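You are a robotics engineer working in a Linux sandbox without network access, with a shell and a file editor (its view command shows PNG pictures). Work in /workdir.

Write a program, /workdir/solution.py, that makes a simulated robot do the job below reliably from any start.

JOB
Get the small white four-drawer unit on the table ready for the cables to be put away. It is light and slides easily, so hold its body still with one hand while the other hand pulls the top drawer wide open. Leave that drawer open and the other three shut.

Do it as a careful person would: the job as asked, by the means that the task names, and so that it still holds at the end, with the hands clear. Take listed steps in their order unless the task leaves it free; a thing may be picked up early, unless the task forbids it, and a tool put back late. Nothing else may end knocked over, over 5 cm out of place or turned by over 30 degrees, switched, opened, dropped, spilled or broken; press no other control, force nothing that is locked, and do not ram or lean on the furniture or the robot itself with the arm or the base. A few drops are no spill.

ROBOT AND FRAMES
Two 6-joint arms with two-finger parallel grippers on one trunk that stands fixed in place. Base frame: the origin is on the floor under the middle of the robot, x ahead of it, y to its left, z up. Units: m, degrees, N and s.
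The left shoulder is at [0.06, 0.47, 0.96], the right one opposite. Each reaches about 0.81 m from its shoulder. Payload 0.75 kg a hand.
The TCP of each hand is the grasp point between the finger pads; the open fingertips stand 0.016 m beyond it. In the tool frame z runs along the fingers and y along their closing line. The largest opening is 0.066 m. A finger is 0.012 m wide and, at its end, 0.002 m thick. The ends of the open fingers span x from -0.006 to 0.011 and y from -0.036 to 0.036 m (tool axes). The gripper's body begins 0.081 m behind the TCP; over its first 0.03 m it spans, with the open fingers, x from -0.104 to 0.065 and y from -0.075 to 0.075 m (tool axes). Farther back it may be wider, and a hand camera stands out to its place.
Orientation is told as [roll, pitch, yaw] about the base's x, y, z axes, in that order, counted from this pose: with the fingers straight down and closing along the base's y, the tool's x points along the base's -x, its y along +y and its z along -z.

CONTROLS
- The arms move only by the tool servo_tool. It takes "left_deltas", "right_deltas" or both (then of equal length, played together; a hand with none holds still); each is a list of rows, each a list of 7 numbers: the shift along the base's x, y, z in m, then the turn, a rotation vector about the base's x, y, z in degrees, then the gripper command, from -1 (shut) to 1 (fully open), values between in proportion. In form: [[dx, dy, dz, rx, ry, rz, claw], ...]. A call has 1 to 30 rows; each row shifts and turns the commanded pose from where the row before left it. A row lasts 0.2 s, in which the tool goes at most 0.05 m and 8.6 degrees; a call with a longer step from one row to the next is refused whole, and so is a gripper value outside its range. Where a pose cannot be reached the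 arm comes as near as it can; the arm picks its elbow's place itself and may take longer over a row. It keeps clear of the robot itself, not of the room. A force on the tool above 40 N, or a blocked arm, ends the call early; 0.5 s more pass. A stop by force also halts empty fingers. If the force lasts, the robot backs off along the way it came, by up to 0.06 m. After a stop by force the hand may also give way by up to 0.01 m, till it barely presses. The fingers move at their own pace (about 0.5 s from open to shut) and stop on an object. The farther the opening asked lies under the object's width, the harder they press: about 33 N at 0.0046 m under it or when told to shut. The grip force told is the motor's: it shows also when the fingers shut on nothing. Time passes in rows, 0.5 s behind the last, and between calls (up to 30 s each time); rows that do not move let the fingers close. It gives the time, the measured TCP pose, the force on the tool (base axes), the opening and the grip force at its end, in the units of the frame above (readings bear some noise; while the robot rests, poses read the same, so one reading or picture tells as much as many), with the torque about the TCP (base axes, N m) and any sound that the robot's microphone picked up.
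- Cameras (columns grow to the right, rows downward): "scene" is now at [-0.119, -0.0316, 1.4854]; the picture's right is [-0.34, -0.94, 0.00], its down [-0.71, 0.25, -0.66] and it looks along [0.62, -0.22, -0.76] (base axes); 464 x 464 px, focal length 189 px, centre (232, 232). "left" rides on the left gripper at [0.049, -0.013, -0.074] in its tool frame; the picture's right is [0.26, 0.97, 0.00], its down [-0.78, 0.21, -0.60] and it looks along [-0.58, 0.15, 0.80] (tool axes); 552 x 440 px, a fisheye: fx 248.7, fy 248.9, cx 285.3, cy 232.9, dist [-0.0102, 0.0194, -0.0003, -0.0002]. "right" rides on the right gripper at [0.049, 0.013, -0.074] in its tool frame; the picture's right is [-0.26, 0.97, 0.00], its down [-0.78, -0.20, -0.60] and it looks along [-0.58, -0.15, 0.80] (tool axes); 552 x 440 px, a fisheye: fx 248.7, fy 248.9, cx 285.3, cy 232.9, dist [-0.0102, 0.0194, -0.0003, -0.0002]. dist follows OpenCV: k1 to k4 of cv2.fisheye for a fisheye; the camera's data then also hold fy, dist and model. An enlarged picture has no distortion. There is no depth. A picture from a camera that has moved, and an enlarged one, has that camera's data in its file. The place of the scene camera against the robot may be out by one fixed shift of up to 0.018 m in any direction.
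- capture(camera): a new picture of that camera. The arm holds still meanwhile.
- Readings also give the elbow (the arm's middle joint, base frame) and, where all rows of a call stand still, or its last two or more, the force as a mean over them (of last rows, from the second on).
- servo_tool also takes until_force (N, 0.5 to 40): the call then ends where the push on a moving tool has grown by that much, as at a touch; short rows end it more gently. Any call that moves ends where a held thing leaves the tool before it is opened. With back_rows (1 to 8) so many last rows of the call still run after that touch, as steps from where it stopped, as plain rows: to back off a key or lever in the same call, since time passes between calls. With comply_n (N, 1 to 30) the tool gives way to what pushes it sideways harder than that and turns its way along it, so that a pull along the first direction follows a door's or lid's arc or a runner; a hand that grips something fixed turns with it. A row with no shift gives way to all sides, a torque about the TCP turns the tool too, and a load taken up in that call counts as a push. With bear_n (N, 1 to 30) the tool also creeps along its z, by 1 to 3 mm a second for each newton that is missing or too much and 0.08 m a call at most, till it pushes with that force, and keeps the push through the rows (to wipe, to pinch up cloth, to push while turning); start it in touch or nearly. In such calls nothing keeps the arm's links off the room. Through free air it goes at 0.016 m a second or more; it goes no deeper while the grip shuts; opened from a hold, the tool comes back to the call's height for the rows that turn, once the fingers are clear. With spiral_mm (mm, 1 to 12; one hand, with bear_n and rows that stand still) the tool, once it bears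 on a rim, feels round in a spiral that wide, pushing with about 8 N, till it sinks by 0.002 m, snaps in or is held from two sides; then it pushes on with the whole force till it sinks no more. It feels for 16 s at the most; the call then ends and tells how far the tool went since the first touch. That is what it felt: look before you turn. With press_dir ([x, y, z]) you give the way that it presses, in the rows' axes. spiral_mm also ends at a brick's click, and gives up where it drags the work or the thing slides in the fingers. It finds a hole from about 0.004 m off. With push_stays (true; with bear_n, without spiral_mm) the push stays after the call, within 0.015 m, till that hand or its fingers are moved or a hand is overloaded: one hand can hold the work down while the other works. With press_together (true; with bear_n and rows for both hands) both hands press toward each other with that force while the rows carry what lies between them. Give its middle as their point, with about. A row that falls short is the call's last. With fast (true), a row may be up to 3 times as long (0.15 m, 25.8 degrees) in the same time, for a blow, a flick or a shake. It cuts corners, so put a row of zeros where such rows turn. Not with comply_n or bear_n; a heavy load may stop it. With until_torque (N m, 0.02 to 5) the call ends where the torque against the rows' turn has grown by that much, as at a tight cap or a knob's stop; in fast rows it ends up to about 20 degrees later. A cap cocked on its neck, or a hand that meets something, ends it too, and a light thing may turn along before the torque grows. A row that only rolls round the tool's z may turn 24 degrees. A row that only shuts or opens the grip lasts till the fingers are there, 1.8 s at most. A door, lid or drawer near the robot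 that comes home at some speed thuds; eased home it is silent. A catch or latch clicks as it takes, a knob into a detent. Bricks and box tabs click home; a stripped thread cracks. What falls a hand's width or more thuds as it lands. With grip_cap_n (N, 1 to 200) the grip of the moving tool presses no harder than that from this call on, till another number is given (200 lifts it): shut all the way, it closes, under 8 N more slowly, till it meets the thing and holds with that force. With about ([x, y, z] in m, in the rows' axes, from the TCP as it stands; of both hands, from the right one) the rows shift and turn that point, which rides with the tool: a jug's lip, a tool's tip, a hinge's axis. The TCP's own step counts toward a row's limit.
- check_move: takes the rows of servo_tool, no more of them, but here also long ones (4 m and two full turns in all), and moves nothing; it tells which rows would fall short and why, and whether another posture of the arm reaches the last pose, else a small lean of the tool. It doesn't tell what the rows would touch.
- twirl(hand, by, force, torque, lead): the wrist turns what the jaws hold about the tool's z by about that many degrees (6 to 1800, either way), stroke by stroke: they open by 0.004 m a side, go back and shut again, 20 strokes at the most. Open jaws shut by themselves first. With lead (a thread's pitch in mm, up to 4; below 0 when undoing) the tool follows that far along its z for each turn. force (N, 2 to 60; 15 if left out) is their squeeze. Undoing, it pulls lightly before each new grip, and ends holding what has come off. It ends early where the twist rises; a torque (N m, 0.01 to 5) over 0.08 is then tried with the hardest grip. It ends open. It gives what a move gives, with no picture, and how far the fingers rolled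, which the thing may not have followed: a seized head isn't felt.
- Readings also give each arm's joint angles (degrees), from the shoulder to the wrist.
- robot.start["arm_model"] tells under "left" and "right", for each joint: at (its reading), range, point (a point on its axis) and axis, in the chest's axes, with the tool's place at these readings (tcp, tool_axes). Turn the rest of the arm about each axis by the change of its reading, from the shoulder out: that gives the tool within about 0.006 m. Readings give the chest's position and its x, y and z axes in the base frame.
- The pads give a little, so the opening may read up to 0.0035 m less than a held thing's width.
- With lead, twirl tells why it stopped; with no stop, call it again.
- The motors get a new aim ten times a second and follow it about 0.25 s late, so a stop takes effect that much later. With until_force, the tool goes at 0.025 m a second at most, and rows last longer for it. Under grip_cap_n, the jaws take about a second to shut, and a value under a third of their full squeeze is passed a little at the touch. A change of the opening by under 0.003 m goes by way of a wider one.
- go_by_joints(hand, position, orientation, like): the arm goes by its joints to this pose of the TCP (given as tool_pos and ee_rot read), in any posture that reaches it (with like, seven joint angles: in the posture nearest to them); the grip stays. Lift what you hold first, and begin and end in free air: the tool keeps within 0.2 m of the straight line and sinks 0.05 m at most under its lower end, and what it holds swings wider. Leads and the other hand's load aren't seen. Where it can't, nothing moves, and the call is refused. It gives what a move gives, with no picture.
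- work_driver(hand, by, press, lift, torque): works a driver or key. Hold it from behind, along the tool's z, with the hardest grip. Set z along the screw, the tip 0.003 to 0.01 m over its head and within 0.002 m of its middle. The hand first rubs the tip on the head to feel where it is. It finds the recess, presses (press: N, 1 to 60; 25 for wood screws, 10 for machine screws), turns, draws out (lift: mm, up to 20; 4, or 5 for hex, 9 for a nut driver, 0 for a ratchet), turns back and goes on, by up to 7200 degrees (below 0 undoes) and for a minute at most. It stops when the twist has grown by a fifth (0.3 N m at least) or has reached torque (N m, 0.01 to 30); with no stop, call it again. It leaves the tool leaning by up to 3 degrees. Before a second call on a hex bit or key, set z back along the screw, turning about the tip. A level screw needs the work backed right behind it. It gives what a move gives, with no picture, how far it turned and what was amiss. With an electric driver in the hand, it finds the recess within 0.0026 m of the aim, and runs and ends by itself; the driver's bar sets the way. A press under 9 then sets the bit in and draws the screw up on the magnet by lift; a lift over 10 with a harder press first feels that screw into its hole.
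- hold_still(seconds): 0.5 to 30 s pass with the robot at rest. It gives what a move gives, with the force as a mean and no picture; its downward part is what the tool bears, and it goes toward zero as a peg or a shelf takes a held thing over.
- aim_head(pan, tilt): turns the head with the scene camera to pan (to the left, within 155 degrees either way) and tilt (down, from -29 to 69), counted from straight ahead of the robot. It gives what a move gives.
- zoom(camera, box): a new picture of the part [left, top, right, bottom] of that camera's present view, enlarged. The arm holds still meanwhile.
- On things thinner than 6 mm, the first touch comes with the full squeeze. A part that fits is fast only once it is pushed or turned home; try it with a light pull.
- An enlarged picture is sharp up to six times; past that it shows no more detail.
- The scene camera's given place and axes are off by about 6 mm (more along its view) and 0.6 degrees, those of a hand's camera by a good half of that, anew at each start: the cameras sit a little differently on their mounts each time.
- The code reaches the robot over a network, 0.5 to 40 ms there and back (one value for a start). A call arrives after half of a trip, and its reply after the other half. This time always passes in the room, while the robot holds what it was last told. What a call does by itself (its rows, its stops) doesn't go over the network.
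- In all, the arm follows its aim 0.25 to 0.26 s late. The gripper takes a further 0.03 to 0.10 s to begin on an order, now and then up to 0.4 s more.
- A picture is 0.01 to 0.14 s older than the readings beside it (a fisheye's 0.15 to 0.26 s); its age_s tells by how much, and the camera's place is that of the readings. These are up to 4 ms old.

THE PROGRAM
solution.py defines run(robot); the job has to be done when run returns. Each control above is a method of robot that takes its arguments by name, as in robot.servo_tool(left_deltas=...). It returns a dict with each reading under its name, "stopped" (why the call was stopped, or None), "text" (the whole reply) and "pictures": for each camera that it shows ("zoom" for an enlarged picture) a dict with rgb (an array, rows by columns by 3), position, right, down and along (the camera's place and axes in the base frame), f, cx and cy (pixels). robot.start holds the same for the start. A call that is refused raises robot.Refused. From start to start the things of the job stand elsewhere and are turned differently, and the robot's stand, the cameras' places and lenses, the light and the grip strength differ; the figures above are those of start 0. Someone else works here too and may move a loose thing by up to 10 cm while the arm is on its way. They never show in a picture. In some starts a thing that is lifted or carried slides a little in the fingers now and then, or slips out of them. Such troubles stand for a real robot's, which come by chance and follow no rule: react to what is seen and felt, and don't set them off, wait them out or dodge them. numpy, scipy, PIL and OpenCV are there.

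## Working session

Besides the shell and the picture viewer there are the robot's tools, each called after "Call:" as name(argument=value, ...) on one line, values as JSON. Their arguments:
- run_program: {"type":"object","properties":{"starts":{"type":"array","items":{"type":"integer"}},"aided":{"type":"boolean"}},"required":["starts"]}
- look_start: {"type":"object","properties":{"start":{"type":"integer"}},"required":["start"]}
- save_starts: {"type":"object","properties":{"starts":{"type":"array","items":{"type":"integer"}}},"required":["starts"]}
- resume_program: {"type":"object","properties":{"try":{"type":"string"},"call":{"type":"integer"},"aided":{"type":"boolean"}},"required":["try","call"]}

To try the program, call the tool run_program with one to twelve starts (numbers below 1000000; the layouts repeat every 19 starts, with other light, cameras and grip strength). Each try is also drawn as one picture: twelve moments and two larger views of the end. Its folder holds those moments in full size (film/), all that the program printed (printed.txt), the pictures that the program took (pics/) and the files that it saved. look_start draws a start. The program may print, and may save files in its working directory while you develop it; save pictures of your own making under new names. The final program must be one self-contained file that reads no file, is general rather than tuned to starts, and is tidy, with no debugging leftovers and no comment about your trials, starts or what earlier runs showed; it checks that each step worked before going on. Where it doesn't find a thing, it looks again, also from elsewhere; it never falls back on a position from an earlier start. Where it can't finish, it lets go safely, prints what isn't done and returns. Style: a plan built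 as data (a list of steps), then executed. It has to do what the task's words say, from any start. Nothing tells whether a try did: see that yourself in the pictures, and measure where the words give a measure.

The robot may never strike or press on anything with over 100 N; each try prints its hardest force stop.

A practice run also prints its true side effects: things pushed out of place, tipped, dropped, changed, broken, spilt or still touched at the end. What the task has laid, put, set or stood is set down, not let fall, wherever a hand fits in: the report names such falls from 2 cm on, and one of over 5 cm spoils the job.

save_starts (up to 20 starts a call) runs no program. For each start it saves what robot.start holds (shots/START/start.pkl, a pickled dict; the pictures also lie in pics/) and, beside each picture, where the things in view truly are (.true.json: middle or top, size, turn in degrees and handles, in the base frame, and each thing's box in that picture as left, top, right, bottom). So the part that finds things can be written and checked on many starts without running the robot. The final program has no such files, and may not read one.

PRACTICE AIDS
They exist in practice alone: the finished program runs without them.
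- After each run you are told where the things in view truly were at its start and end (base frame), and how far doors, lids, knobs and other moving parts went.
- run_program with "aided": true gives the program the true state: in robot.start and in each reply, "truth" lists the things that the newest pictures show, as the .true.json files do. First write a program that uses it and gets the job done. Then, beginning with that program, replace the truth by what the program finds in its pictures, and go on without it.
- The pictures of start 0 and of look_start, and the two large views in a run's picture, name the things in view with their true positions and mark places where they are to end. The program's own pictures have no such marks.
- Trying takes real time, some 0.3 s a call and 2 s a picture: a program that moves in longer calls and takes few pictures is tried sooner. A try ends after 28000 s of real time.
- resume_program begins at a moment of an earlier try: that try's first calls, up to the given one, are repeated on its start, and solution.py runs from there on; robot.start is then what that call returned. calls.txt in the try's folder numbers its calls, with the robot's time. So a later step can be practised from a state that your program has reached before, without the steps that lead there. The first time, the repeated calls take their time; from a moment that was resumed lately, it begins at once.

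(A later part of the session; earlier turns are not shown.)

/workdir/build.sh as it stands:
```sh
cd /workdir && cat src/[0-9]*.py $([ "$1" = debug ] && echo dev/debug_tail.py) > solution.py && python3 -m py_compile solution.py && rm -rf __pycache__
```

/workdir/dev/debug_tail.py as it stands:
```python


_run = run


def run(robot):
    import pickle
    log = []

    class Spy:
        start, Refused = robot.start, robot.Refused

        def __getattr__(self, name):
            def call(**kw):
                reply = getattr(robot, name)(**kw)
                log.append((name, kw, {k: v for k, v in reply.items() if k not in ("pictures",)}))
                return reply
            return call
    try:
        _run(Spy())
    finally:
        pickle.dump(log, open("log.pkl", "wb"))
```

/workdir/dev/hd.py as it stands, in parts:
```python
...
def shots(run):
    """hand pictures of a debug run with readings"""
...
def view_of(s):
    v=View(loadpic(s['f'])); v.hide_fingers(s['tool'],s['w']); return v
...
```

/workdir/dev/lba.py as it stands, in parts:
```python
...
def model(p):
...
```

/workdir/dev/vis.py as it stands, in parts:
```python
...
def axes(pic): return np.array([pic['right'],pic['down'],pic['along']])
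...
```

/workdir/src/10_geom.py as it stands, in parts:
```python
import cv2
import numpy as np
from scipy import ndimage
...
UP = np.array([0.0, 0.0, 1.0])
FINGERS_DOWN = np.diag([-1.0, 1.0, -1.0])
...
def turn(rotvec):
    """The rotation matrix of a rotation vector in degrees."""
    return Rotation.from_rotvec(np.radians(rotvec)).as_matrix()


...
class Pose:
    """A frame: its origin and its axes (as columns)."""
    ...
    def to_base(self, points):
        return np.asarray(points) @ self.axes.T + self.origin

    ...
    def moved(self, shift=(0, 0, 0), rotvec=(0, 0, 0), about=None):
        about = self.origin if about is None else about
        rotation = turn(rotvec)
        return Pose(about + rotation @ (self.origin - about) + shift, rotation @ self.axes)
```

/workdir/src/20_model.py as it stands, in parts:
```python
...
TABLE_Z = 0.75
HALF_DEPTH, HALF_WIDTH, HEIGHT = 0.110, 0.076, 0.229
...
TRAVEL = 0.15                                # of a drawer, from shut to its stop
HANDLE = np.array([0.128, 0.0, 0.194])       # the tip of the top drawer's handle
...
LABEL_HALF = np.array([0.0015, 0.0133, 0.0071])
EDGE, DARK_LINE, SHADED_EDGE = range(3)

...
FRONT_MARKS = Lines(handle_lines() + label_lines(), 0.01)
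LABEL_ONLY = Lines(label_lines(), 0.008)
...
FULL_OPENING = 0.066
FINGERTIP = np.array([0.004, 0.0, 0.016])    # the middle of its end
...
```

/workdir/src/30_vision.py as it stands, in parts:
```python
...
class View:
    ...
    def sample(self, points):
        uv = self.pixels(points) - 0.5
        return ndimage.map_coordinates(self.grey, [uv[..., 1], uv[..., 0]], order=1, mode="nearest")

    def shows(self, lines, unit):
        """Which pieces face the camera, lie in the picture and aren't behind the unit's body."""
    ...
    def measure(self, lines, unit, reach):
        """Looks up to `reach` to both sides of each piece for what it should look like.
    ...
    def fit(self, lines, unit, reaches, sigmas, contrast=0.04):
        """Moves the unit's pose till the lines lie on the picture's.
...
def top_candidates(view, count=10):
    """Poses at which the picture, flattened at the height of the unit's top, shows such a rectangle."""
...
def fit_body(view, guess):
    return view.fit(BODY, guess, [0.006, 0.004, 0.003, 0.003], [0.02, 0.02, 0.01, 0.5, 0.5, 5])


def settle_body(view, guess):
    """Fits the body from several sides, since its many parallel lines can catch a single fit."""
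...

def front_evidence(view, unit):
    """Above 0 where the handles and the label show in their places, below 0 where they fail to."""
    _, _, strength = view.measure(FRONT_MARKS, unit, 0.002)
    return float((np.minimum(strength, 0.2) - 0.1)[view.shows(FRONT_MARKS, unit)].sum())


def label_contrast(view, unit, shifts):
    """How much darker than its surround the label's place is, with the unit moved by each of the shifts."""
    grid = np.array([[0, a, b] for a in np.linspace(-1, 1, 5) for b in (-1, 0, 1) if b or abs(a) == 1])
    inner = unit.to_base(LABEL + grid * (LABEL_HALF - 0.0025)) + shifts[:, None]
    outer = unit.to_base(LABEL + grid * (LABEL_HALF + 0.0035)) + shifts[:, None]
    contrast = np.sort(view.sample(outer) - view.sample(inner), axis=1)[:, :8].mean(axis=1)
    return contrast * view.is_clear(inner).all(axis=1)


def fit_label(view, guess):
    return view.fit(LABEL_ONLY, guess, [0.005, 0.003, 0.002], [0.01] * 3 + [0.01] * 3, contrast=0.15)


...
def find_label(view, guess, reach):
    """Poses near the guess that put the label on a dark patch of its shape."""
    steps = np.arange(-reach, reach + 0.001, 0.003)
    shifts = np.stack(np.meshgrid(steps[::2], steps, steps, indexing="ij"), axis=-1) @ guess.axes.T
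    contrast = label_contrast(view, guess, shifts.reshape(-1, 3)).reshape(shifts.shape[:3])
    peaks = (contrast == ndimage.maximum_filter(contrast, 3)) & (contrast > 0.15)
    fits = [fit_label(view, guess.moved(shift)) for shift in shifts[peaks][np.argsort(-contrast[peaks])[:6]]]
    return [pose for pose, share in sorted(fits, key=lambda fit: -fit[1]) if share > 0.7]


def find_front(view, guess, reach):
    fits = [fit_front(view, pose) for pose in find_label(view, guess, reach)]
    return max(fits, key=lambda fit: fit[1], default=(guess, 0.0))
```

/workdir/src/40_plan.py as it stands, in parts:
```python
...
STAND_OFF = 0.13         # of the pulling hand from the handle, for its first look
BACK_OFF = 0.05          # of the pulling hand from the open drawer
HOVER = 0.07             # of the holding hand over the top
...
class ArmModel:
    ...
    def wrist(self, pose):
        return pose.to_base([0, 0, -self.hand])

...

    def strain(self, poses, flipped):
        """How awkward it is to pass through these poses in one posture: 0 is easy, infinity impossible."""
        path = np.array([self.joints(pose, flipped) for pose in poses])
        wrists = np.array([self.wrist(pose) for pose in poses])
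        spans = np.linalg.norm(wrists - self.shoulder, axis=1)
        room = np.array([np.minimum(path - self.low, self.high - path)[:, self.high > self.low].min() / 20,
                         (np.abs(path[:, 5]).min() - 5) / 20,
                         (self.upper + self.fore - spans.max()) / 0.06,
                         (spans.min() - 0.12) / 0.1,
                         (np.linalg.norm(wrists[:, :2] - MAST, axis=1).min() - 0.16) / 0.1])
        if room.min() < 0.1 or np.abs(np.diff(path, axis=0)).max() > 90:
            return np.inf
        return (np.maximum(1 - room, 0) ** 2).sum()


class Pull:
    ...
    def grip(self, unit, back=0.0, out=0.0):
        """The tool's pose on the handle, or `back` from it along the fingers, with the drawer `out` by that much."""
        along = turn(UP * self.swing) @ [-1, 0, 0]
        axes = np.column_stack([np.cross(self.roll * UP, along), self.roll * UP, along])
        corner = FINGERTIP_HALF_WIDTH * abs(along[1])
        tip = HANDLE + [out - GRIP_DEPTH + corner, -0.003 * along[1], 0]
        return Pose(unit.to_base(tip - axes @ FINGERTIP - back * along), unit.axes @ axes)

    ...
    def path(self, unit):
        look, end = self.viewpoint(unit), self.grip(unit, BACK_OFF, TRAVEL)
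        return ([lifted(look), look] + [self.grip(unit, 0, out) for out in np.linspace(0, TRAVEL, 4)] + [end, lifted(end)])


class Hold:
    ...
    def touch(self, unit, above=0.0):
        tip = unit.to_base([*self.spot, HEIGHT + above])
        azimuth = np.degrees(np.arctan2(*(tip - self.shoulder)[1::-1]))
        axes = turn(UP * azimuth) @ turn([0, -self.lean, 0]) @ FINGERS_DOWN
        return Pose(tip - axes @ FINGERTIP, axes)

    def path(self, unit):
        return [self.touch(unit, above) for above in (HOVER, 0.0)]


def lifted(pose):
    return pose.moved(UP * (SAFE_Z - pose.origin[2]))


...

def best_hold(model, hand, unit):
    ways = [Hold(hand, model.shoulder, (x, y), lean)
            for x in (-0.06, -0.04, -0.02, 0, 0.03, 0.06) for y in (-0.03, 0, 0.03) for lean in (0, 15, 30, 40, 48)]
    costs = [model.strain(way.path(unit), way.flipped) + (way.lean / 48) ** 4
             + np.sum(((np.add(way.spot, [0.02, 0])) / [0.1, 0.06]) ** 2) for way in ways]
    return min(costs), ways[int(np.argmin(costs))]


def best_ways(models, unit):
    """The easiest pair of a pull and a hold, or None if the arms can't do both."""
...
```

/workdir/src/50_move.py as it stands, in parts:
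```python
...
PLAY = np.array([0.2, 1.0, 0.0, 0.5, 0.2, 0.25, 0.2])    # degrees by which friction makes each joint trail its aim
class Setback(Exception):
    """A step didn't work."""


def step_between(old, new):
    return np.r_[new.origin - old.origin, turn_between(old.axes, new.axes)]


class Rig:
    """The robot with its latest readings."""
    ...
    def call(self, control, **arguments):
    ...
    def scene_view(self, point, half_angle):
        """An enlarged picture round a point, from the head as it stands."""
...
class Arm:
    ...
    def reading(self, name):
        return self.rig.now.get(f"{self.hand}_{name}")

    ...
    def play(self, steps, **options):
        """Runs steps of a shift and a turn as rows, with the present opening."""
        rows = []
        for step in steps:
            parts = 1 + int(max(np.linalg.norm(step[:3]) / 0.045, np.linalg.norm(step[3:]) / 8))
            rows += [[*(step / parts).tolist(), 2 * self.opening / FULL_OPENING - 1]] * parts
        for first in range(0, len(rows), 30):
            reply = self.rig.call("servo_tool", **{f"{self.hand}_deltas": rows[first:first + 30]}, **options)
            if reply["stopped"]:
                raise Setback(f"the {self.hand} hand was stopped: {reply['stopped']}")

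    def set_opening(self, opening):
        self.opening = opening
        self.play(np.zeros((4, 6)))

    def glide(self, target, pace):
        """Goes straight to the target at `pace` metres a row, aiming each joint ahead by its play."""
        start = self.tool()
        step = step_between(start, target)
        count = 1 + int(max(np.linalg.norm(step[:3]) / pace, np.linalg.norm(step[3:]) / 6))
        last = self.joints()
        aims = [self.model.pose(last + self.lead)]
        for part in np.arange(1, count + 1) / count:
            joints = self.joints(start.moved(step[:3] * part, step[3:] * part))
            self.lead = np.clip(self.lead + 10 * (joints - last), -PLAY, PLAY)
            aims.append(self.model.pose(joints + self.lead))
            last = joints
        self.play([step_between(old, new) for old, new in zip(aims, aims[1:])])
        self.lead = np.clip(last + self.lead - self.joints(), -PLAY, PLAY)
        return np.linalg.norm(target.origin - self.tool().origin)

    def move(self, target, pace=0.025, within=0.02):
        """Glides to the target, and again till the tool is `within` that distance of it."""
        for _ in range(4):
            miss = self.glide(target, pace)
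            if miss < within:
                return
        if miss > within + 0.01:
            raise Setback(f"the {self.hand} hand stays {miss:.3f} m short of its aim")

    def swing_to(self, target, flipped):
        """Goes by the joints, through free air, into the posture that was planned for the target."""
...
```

View /workdir/dev/m.png

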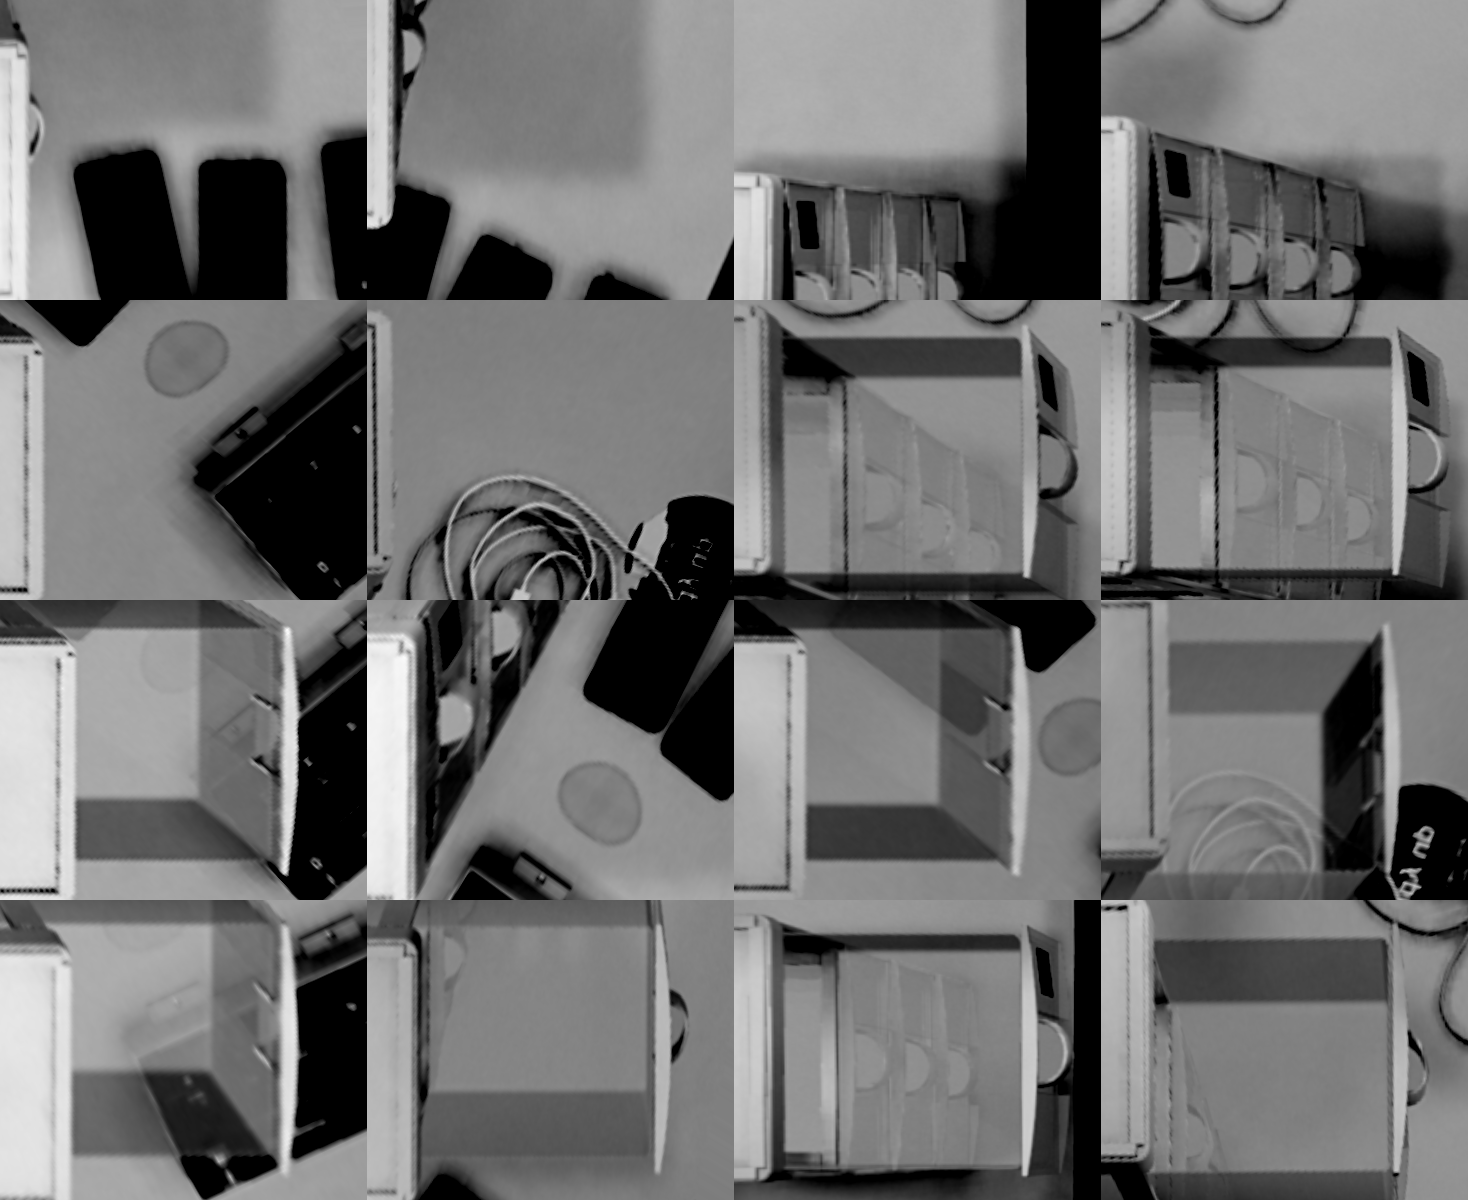

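```bash
cd /workdir && python3 - <<'E'
def sub(f,*pairs):
    s=open(f).read()
    for a,b in pairs:
        assert s.count(a)==1,(f,a,s.count(a))
        s=s.replace(a,b)
    open(f,'w').write(s)
sub('src/10_geom.py',("import cv2\n","from collections import namedtuple\n\nimport cv2\n"))
sub('src/20_model.py',("EDGE, DARK_LINE, SHADED_EDGE = range(3)","LIP = np.array([[0.1135 - 0.7 * y * y, y, 0.2125] for y in np.linspace(-0.06, 0.06, 25)])    # along the top drawer's front\nEDGE, DARK_LINE, SHADED_EDGE = range(3)"))
s=open('src/30_vision.py').read()
a=s.index("def front_evidence"); b=s.index("def label_contrast")
s=s[:a]+s[b:]
s=s.replace('''def fit_label(view, guess):''','''def front_evidence(view, unit):
    """Above 0 where the handles or the label show in their places, below 0 where they fail to."""
    _, _, strength = view.measure(FRONT_MARKS, unit, 0.002)
    steps = np.linspace(-0.015, 0.015, 11)
    shifts = np.stack(np.meshgrid([0], steps, steps), axis=-1).reshape(-1, 3) @ unit.axes.T
    labelled = view.shows(LABEL_ONLY, unit).any() and label_contrast(view, unit, shifts).max() > 0.3
    return (np.minimum(strength, 0.2) - 0.1)[view.shows(FRONT_MARKS, unit)].sum() + 3 * labelled


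def fit_label(view, guess):''')
s=s.replace("(contrast > 0.15)","(contrast > 0.3)")
s+='''

def drawer_opening(view, unit):
    """How far the top drawer's bright lip stands out of the body, or None if it doesn't show well clear of it."""
    outs = np.arange(0.05, TRAVEL + 0.02, 0.001)
    shifts = np.add.outer([-0.009, 0, 0.009], outs)[..., None, None] * [1, 0, 0]
    behind, on, ahead = view.sample(unit.to_base(LIP + shifts))
    contrast = np.minimum(np.median(on - behind, axis=1), np.median(on - ahead, axis=1))
    return outs[contrast.argmax()] if contrast.max() > 0.06 else None
'''
open('src/30_vision.py','w').write(s)
sub('src/40_plan.py',("BACK_OFF = 0.05 ","BACK_OFF = 0.06 "),
("""    def strain(self, poses, flipped):
        \"\"\"How awkward it is to pass through these poses in one posture: 0 is easy, infinity impossible.\"\"\"
""","""    def slack(self, pose):
        \"\"\"How much farther from the shoulder the wrist could go.\"\"\"
        return self.upper + self.fore - np.linalg.norm(self.wrist(pose) - self.shoulder)

    def strain(self, poses, flipped):
        \"\"\"How awkward it is to pass through these poses in one posture: 0 is easy, infinity impossible.\"\"\"
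"""),
("""        spans = np.linalg.norm(wrists - self.shoulder, axis=1)
""","""        slack = np.array([self.slack(pose) for pose in poses])
"""),
("(self.upper + self.fore - spans.max()) / 0.06,","slack.min() / 0.06,"),
("(spans.min() - 0.12) / 0.1,","(self.upper + self.fore - slack.max() - 0.12) / 0.1,"),
("""def best_hold(model, hand, unit):
""","""def best_hold(model, hand, unit):
    \"\"\"Prefers a steep hand near the top's middle, and a bent elbow, since a straight one can't tell its force.\"\"\"
"""),
("for lean in (0, 15, 30, 40, 48)]","for lean in (0, 15, 30, 40, 48, 55)]"),
("""             + np.sum(((np.add(way.spot, [0.02, 0])) / [0.1, 0.06]) ** 2) for way in ways]""",
"""             + np.sum((np.add(way.spot, [0.02, 0]) / [0.1, 0.06]) ** 2)
             + (max(0.07 - model.slack(way.touch(unit, HOVER)), 0) / 0.025) ** 2 for way in ways]"""))
sub('src/50_move.py',
("""    \"\"\"A step didn't work.\"\"\"
""","""    \"\"\"A step didn't work.\"\"\"


class Miss(Setback):
    \"\"\"The fingers missed or lost the handle.\"\"\"
"""),
("""            if reply["stopped"]:
                raise""","""            if reply["stopped"]:
                self.lead = np.zeros(7)
                raise"""),
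("""    def glide(self, target, pace):
        \"\"\"Goes straight to the target at `pace` metres a row, aiming each joint ahead by its play.\"\"\"
""","""    def glide(self, target, pace, exact=True):
        \"\"\"Goes straight to the target at `pace` metres a row; if `exact`, aiming each joint ahead by its play.\"\"\"
"""),
("""            self.lead = np.clip(self.lead + 10 * (joints - last), -PLAY, PLAY)
""","""            if exact:
                self.lead = np.clip(self.lead + 10 * (joints - last), -PLAY, PLAY)
"""),
("def move(self, target, pace=0.025, within=0.02):","def move(self, target, pace=0.025, within=0.02, exact=False):"),
("miss = self.glide(target, pace)","miss = self.glide(target, pace, exact)"))
E
cat > src/60_job.py <<'E'


# ---------------------------------------------------------------- the job

HOLD_FORCE = 12
GRIP_OPENING = 0.027             # passes over the handle and under the drawer's lip
HANDLE_WIDTHS = (0.005, 0.016)   # what the grip reads on the handle
SHUT, WIDE_OPEN = 0.004, 0.125   # the top drawer is out by less than the one, or by more than the other
PULL_TO = 0.145                  # just short of its stop
LOOKOUTS = [(0, 47, 0.45), (22, 47, 0.55), (-22, 47, 0.55), (0, 35, 0.55)]    # the head's pan and tilt, the hands' y
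GLANCES = [(0, 0, 0), (0, -0.03, 0.015), (0, 0.03, -0.015)]                   # shifts of the pulling hand's first look


def heading(unit):
    return np.degrees(np.arctan2(unit.axes[1, 0], unit.axes[0, 0]))


def upright(unit, eye):
    """The unit standing level on the table, in line with where its top shows from `eye`."""
    top = unit.to_base(UP * HEIGHT)
    top -= 0.75 * (top - eye) * (top[2] - TABLE_Z - HEIGHT) / (top[2] - eye[2])
    return Pose([*top[:2], TABLE_Z], turn(UP * heading(unit)))


def alike(a, b, distance, degrees):
    """Whether two poses of the unit have its handle in the same place and its front the same way."""
    return (np.linalg.norm(a.to_base(HANDLE) - b.to_base(HANDLE)) < distance
            and abs((heading(a) - heading(b) + 180) % 360 - 180) < degrees)


class Job:
    """What is known so far, and the steps."""

    def __init__(self, robot):
        self.rig = Rig(robot)
        self.sightings = []        # each pose in which the scene camera found the unit
        self.bare_ends = []        # those at which the hand then saw no drawer front
        self.unit = None           # where the unit stands
        self.front = None          # the same, as the pulling hand sees it, but moving with the top drawer
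        self.out = 0.0             # how far the top drawer is open
        self.deeper = 0.0          # added to the grip's depth after a miss
        self.pull = self.hold = self.puller = self.holder = None

    # ---- looking and checking

    def sight_unit(self):
        """Clears the hands and gives the scene camera's view and the unit in it, likeliest front first."""
        for pan, tilt, y in LOOKOUTS:
            self.clear_hands(y)
            self.rig.call("aim_head", pan=pan, tilt=tilt)
            view = self.rig.scene_view(turn(UP * pan) @ [0.47, 0, 0.87], 0.48)
            unit, _ = max((fit_body(view, guess) for guess in top_candidates(view)), key=lambda fit: fit[1])
            middle = unit.to_base(UP * HEIGHT / 2)
            view = self.rig.scene_view(middle, 0.21 / np.linalg.norm(middle - view.camera.origin))
            unit, share = settle_body(view, unit)
            print("s%.2f" % share, end=" ")  # DEBUG
            if share > 0.6:
                ends = [unit, unit.moved(rotvec=unit.axes[:, 2] * 180)]
                return view, sorted(ends, key=lambda end: -self.likely_front(view, end))
        raise Setback("the drawer unit isn't to be seen")

    def likely_front(self, view, end):
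        if self.front is not None:
            return end.axes[:, 0] @ self.front.axes[:, 0]
        bare = sum(alike(upright(end, view.camera.origin), other, 0.03, 10) for other in self.bare_ends)
        return front_evidence(view, end) - 10 * bare

    def spot_front(self, guess, reach):
        """The top drawer's front as the pulling hand sees it near the guess, or None."""
        view = self.puller.view()
        if self.out > SHUT:
            return next(iter(find_label(view, guess, reach)), None)
        front, share = find_front(view, guess, reach)
        print("%.2f" % share, end=" ")  # DEBUG
        return front if share > 0.7 else None

    def follow_front(self, reach):
        """Looks for the top drawer's front again, and notes where it is."""
        front = self.spot_front(self.front, reach)
        if front is None:
            raise Setback("the top drawer's front isn't where it was")
        if self.out > SHUT:
            self.out += (front.to_base(HANDLE) - self.front.to_base(HANDLE)) @ self.unit.axes[:, 0]
        self.front = front

    def note_slide(self, by):
        self.out += by
        self.front = self.front.moved(by * self.unit.axes[:, 0])

    def check_unmoved(self):
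        front = self.spot_front(self.front, 0.021)
        if front is None or not alike(front, self.front, 0.015, 5):
            raise Setback("the unit no longer stands where it stood")
        self.front = front

    def check_hold(self):
        height = self.holder.tool().origin[2] - self.hold.touch(self.unit).origin[2]
        if abs(height) > 0.02 or not self.holder.reading("still pressing with"):
            raise Setback("the holding hand doesn't press on the unit's top")

    def has_handle(self):
        return HANDLE_WIDTHS[0] < self.puller.reading("grip_width") < HANDLE_WIDTHS[1]

    def check_grip(self):
        width = self.puller.reading("grip_width")
        print("w%.0f" % (width * 1e4), end=" ")  # DEBUG
        if not self.has_handle():
            self.deeper = np.clip(self.deeper + (0.002 if width < HANDLE_WIDTHS[1] else -0.002), -0.004, 0.004)
            raise Miss(f"the fingers aren't on the handle, they read {width:.3f} m")

    # ---- getting clear

    def back_off(self):
        """Takes the fingers off the handle, if they are at it."""
        if self.puller and self.puller.opening < FULL_OPENING:
            self.puller.set_opening(GRIP_OPENING)
            tool = self.puller.tool()
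            self.puller.glide(tool.moved(-BACK_OFF / 2 * tool.axes[:, 2]), 0.006)
            self.puller.set_opening(FULL_OPENING)

    def park(self, arm, y):
        """Draws a hand back from the unit, and takes it up and aside with the fingers down."""
        tool = arm.tool()
        rise = TABLE_Z + HEIGHT + HOVER - tool.to_base(FINGERTIP)[2]
        place = Pose([0.30, y if arm.hand == "left" else -y, 1.14], FINGERS_DOWN)
        if tool.axes[2, 2] < -0.3:
            if rise > 0.03:
                arm.move(tool.moved(rise * UP), 0.01, within=0.015)
            arm.move(place, 0.04, within=0.03)
        else:
            if rise > 0:
                arm.move(tool.moved(-BACK_OFF / 2 * tool.axes[:, 2]), 0.01, exact=True)
            arm.move(lifted(arm.tool()), within=0.03, exact=True)
            arm.swing_to(place, False)

    def clear_hands(self, y=LOOKOUTS[0][2]):
        self.back_off()
        for arm in sorted(self.rig.arms.values(), key=lambda arm: arm is not self.puller):
            self.park(arm, y)

    # ---- the steps

    def find_unit(self):
        view, ends = self.sight_unit()
        models = {hand: arm.model for hand, arm in self.rig.arms.items()}
        for end in ends if self.front is None else ends[:1]:
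            unit = upright(end, view.camera.origin)
            ways = best_ways(models, unit)
            if ways:
                self.unit, (self.pull, self.hold) = unit, ways
                self.puller, self.holder = (self.rig.arms[way.hand] for way in ways)
                print("unit", unit.origin[:2].round(3), "%.1f" % heading(unit), self.pull.hand, self.pull.swing, self.hold.spot, self.hold.lean)  # DEBUG
                return
        raise Setback("the arms can't both reach the unit")

    def face_drawer(self):
        sighting = self.unit
        repeats = sum(alike(sighting, earlier, 0.015, 3) for earlier in self.sightings)
        self.sightings.append(sighting)
        viewpoint = self.pull.viewpoint(sighting, self.out).moved(sighting.axes @ GLANCES[repeats % len(GLANCES)])
        self.puller.set_opening(FULL_OPENING)
        self.puller.swing_to(lifted(viewpoint), self.pull.flipped)
        self.puller.move(viewpoint, within=0.01, exact=True)
        expected = sighting.moved(self.out * sighting.axes[:, 0])
        front = self.spot_front(expected, 0.051)
        if front is None:
            self.bare_ends.append(sighting)
            raise Setback("the hand sees no drawer front there")
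        self.front = front
        if not (repeats or alike(front, expected, 0.045, 7)):
            raise Setback("the unit doesn't stand as the scene camera saw it")
        self.unit = sighting.moved((front.to_base(HANDLE) - expected.to_base(HANDLE)) * [0.5, 0.5, 0])

    def hold_body(self):
        self.holder.opening = 0.0
        self.holder.move(self.hold.touch(self.unit, HOVER))
        self.check_unmoved()
        self.holder.move(self.hold.touch(self.unit, 0.025), 0.008, within=0.015)
        self.holder.play(np.zeros((20, 6)), bear_n=HOLD_FORCE, push_stays=True, press_dir=[0, 0, -1])
        self.check_hold()
        self.check_unmoved()

    def grip_handle(self):
        self.back_off()
        for back in (0.06, 0.025, 0.025):
            self.puller.move(self.pull.grip(self.front, back), 0.012, within=0.003, exact=True)
            self.follow_front(0.03 if back > 0.05 else 0.015)
            if np.linalg.norm(self.pull.grip(self.front, 0.025).origin - self.puller.tool().origin) < 0.004:
                break
        self.check_hold()
        self.puller.set_opening(GRIP_OPENING)
        if self.out > SHUT:    # its distance is less sure, but an open drawer gives way to the fingertips
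            self.note_slide(-min(self.out, 0.008))
        self.puller.glide(self.pull.grip(self.front, -self.deeper), 0.005)
        self.puller.set_opening(0.0)
        self.check_grip()

    def pull_drawer(self):
        way, distance = self.unit.axes[:, 0], PULL_TO - self.out
        start, stretches = self.puller.tool(), 1 + int(abs(distance) / 0.05)
        for part in np.arange(1, stretches + 1) / stretches:
            before = self.puller.tool().origin
            try:
                self.puller.glide(start.moved(part * distance * way), 0.005)
            finally:    # a handle that was lost on the way is reckoned to have come half of it
                self.note_slide((self.puller.tool().origin - before) @ way * (1 if self.has_handle() else 0.5))
            self.check_grip()
            self.check_hold()

    def release_handle(self):
        self.back_off()
        self.follow_front(0.021)
        print("out %.0f" % (self.out * 1000), end=" ")  # DEBUG
        if self.out < WIDE_OPEN:
            raise Miss(f"the top drawer is out by only {self.out:.3f} m")

    def check_result(self):
        view, (unit, _) = self.sight_unit()
        drift = upright(unit, view.camera.origin).origin - self.sightings[-1].origin
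        seen = drawer_opening(self.rig.scene_view(unit.to_base(HANDLE + [0.09, 0, 0]), 0.22), unit)
        self.out = seen or max(self.out - drift @ unit.axes[:, 0], 0.0)
        print("lip", seen, (drift * 1000).round(), end=" ")  # DEBUG
        if self.out < WIDE_OPEN:
            raise Setback(f"the top drawer is out by only {self.out:.3f} m")


# Each step names the one to go back to after a setback, and after a miss of the handle.
Step = namedtuple("Step", "name action after_setback after_miss", defaults=[None])
FIND, GRIP, CLEAR = "find the unit", "grip the top drawer's handle", "take both hands away"
PLAN = [
    Step(FIND, Job.find_unit, FIND),
    Step("face its top drawer", Job.face_drawer, FIND),
    Step("hold its body still", Job.hold_body, FIND),
    Step(GRIP, Job.grip_handle, FIND, GRIP),
    Step("pull the top drawer wide open", Job.pull_drawer, FIND, GRIP),
    Step("let go of the handle", Job.release_handle, FIND, GRIP),
    Step(CLEAR, Job.clear_hands, CLEAR),
    Step("confirm that the drawer stands open", Job.check_result, FIND),
]
MOST_SETBACKS = 8


def give_up(job, steps_left):
    for _ in range(3):
        try:
            job.clear_hands()
            break
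        except Setback as setback:
            print(f"Couldn't {CLEAR}: {setback}.")
    print("Not done: " + "; ".join(steps_left) + ".")


def run(robot):
    job, names = Job(robot), [step.name for step in PLAN]
    index = setbacks = 0
    while index < len(PLAN):
        step = PLAN[index]
        try:
            step.action(job)
            index += 1
        except Setback as setback:
            print(f"Couldn't {step.name}: {setback}.")
            setbacks += 1
            if setbacks == MOST_SETBACKS:
                give_up(job, names[index:])
                return
            index = names.index(step.after_miss if isinstance(setback, Miss) else step.after_setback)
    print(f"Done: the top drawer stands about {job.out:.2f} m open.")
E
sh build.sh debug && python3 dev/tp.py | cut -c1-22,100-200
cat > dev/t13.py <<'E'
import sys; sys.path.insert(0,'dev')
from hd import *
np.set_printoptions(precision=2,suppress=True,linewidth=200)
for f in sorted(glob.glob('runs/01[01]*/log.pkl')):
    run=f.split('/')[1]; S=shots(run); u=S[0]['unit']; o=[]
    for k,s in enumerate(S):
        if s['w']<0.06: break
        v=view_of(s); u,q=find_front(v,u,0.051 if k==0 else 0.021)
        st=np.arange(-.0045,.005,.003); sh=np.stack(np.meshgrid([0],st,st),-1).reshape(-1,3)
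        o.append((q,label_contrast(v,u,sh@u.axes.T).max()))
    print(run,*np.array(o).T)
E
python3 dev/t13.py
```

```text
0 right -10 -1 False 0 [-18.  33.   0. 109.  71. 104. 126.] | hold (-0.04, 0) 30 0.00 back ok 0.5
1 right 0 1 False 0.00-7.  31.   0. 112.  82.  96. -54.] | hold (-0.02, 0) 30 0.00 back ok 0.5
2 left -5 -1 True 0.0206.  17.   0. 146.  83. -88.  73.] | hold (0, 0.03) 48 0.00  0.4
3 left -15 -1 True 0.0105.  19.   0. 139.  77. -85.  69.] | hold (0.03, 0.03) 40 0.00  0.5
4 right -50 -1 True 0.[ -3.  49.   0.  76. -85. -83. -35.] | hold (-0.06, 0) 30 0.00 back ok 0.4
5 right 0 -1 False 0.0 13.  19.   0. 140. 136.  75. 104.] | hold (-0.02, -0.03) 55 0.05  0.4
6 right -45 -1 True 0.[ 11.  50.   0.  72. -85. -83. -33.] | hold (-0.02, 0) 15 0.00 back ok 0.4
7 left 25 1 True 0.11 0.  37.   0.  99. -91. -91. -47.] | hold (-0.06, 0) 30 0.00 back ok 0.5
8 left 0 -1 False 0.0413.  41.   0.  91.  76. 105. -44.] | hold (-0.02, 0) 40 0.00 back ok 0.4
9 right -45 -1 True 0.[ -1.  48.   0.  76. -78. -73. -36.] | hold (-0.06, -0.03) 40 0.00 back ok 0.4
10 left 0 -1 False 0.0  3.  33.   0. 108.  83.  96. -52.] | hold (-0.02, 0) 15 0.00 back ok 0.4
11 left -10 -1 True 0.[110.  17.   0. 145.  80. -87.  72.] | hold (-0.02, 0.03) 40 0.00  0.5
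12 left 0 -1 False 0.0 -9.  35.   0. 105.  72. 104. -52.] | hold (-0.02, 0) 30 0.00 back ok 0.5
13 right 20 1 False 0.[-31.  14.   0. 154.  71.  94. -78.] | hold (-0.02, -0.03) 40 0.00 back ok 0.5
14 left 0 -1 False 0.12.   0.  70.  84. 101. -32.] | hold (-0.06, 0.03) 40 0.00 back ok 0.5
15 left 0 -1 True 0.0088.  18.   0. 141.  66. -82.  72.] | hold (0.03, 0.03) 48 0.00  0.4
16 left -35 -1 True 0.[122.  21.   0. 135.  86. -88.  66.] | hold (0, 0.03) 40 0.00  0.5
17 left 0 -1 False 0.0 26.  17.   0. 146. 130.  79. -77.] | hold (-0.02, 0) 15 0.00 back ok 0.5
18 left -25 -1 True 0.[ 98.  22.   0. 132.  72. -82.  66.] | hold (0.03, 0.03) 48 0.00  0.4
010_start1 [0.9  0.96 0.96 0.9  0.96] [1.1  1.09 1.12 1.   1.15]
010_start13 [0.86 0.87 0.88 0.9  0.92] [1.02 1.03 1.05 1.07 1.23]
010_start16 [0.88 0.92 0.9  0.94 0.94] [1.26 1.28 1.22 1.38 2.09]
010_start3 [1.   1.   0.96 0.96 0.94 0.86] [1.13 1.16 1.15 1.26 1.06 1.29]
010_start4 [0.8  0.8  0.83 0.94 0.87] [1.23 1.29 1.27 1.05 1.11]
010_start7 [0.88 0.88 0.92 0.96 0.91] [0.71 0.81 0.82 0.92 0.99]
011_start21 [0.96 0.98 0.98 0.94 0.94] [0.84 0.89 0.9  0.78 0.75]
011_start22 [0.96 0.96 1.   0.92 0.96 0.96] [1.15 1.24 1.15 1.2  1.07 1.03]
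011_start23 [1.   0.98 1.   0.87 0.93] [1.28 1.28 1.31 1.04 1.26]
011_start24 [0.93 0.93] [0.99 0.99]
011_start25 [1.   0.98 1.   0.96 0.91 0.91] [1.24 1.29 1.27 1.16 1.4  1.47]
011_start26 [0.92 0.9  0.9  0.89 0.93] [0.88 0.85 0.9  0.9  0.97]
011_start28 [0.96 0.98 0.94 0.98 1.   0.87] [1.41 1.35 1.44 1.23 1.13 1.09]
011_start32 [0.9  0.92 0.85 0.92 0.92] [0.98 0.99 1.02 1.05 1.17]
011_start35 [0.9  0.91 0.79 0.92 0.87 0.83] [0.93 0.97 0.91 1.01 1.24 1.32]
011_start36 [0.83 0.9  0.9  0.86 1.  ] [1.01 0.93 0.95 1.08 1.05]
```

```bash
cd /workdir && python3 - <<'E'
def sub(f,*pairs):
    s=open(f).read()
    for a,b in pairs:
        assert s.count(a)==1,(f,a,s.count(a))
        s=s.replace(a,b)
    open(f,'w').write(s)
sub('src/50_move.py',('The fingers missed or lost the handle.','The fingers missed or lost the handle, or the drawer has not come out far enough.'))
sub('src/60_job.py',('''            raise Setback(f"the top drawer is out by only''','''            raise Miss(f"the top drawer is out by only'''),
('# Each step names the one to go back to after a setback, and after a miss of the handle.','# Each step names the one to go back to after a setback, and the one after a miss.'),
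('''FIND, GRIP, CLEAR = "find the unit", "grip the top drawer's handle", "take both hands away"
''','''FIND, GRIP = "find the unit", "grip the top drawer's handle"
CLEAR, CONFIRM = "take both hands away", "confirm that the drawer stands open"
'''),
('''Step("confirm that the drawer stands open", Job.check_result, FIND)''','Step(CONFIRM, Job.check_result, CONFIRM, FIND)'))
sub('src/30_vision.py',("(contrast > 0.3)\n    fits","(contrast > 0.4)\n    fits"))
E
sh build.sh debug
```

```text
(no output)
```

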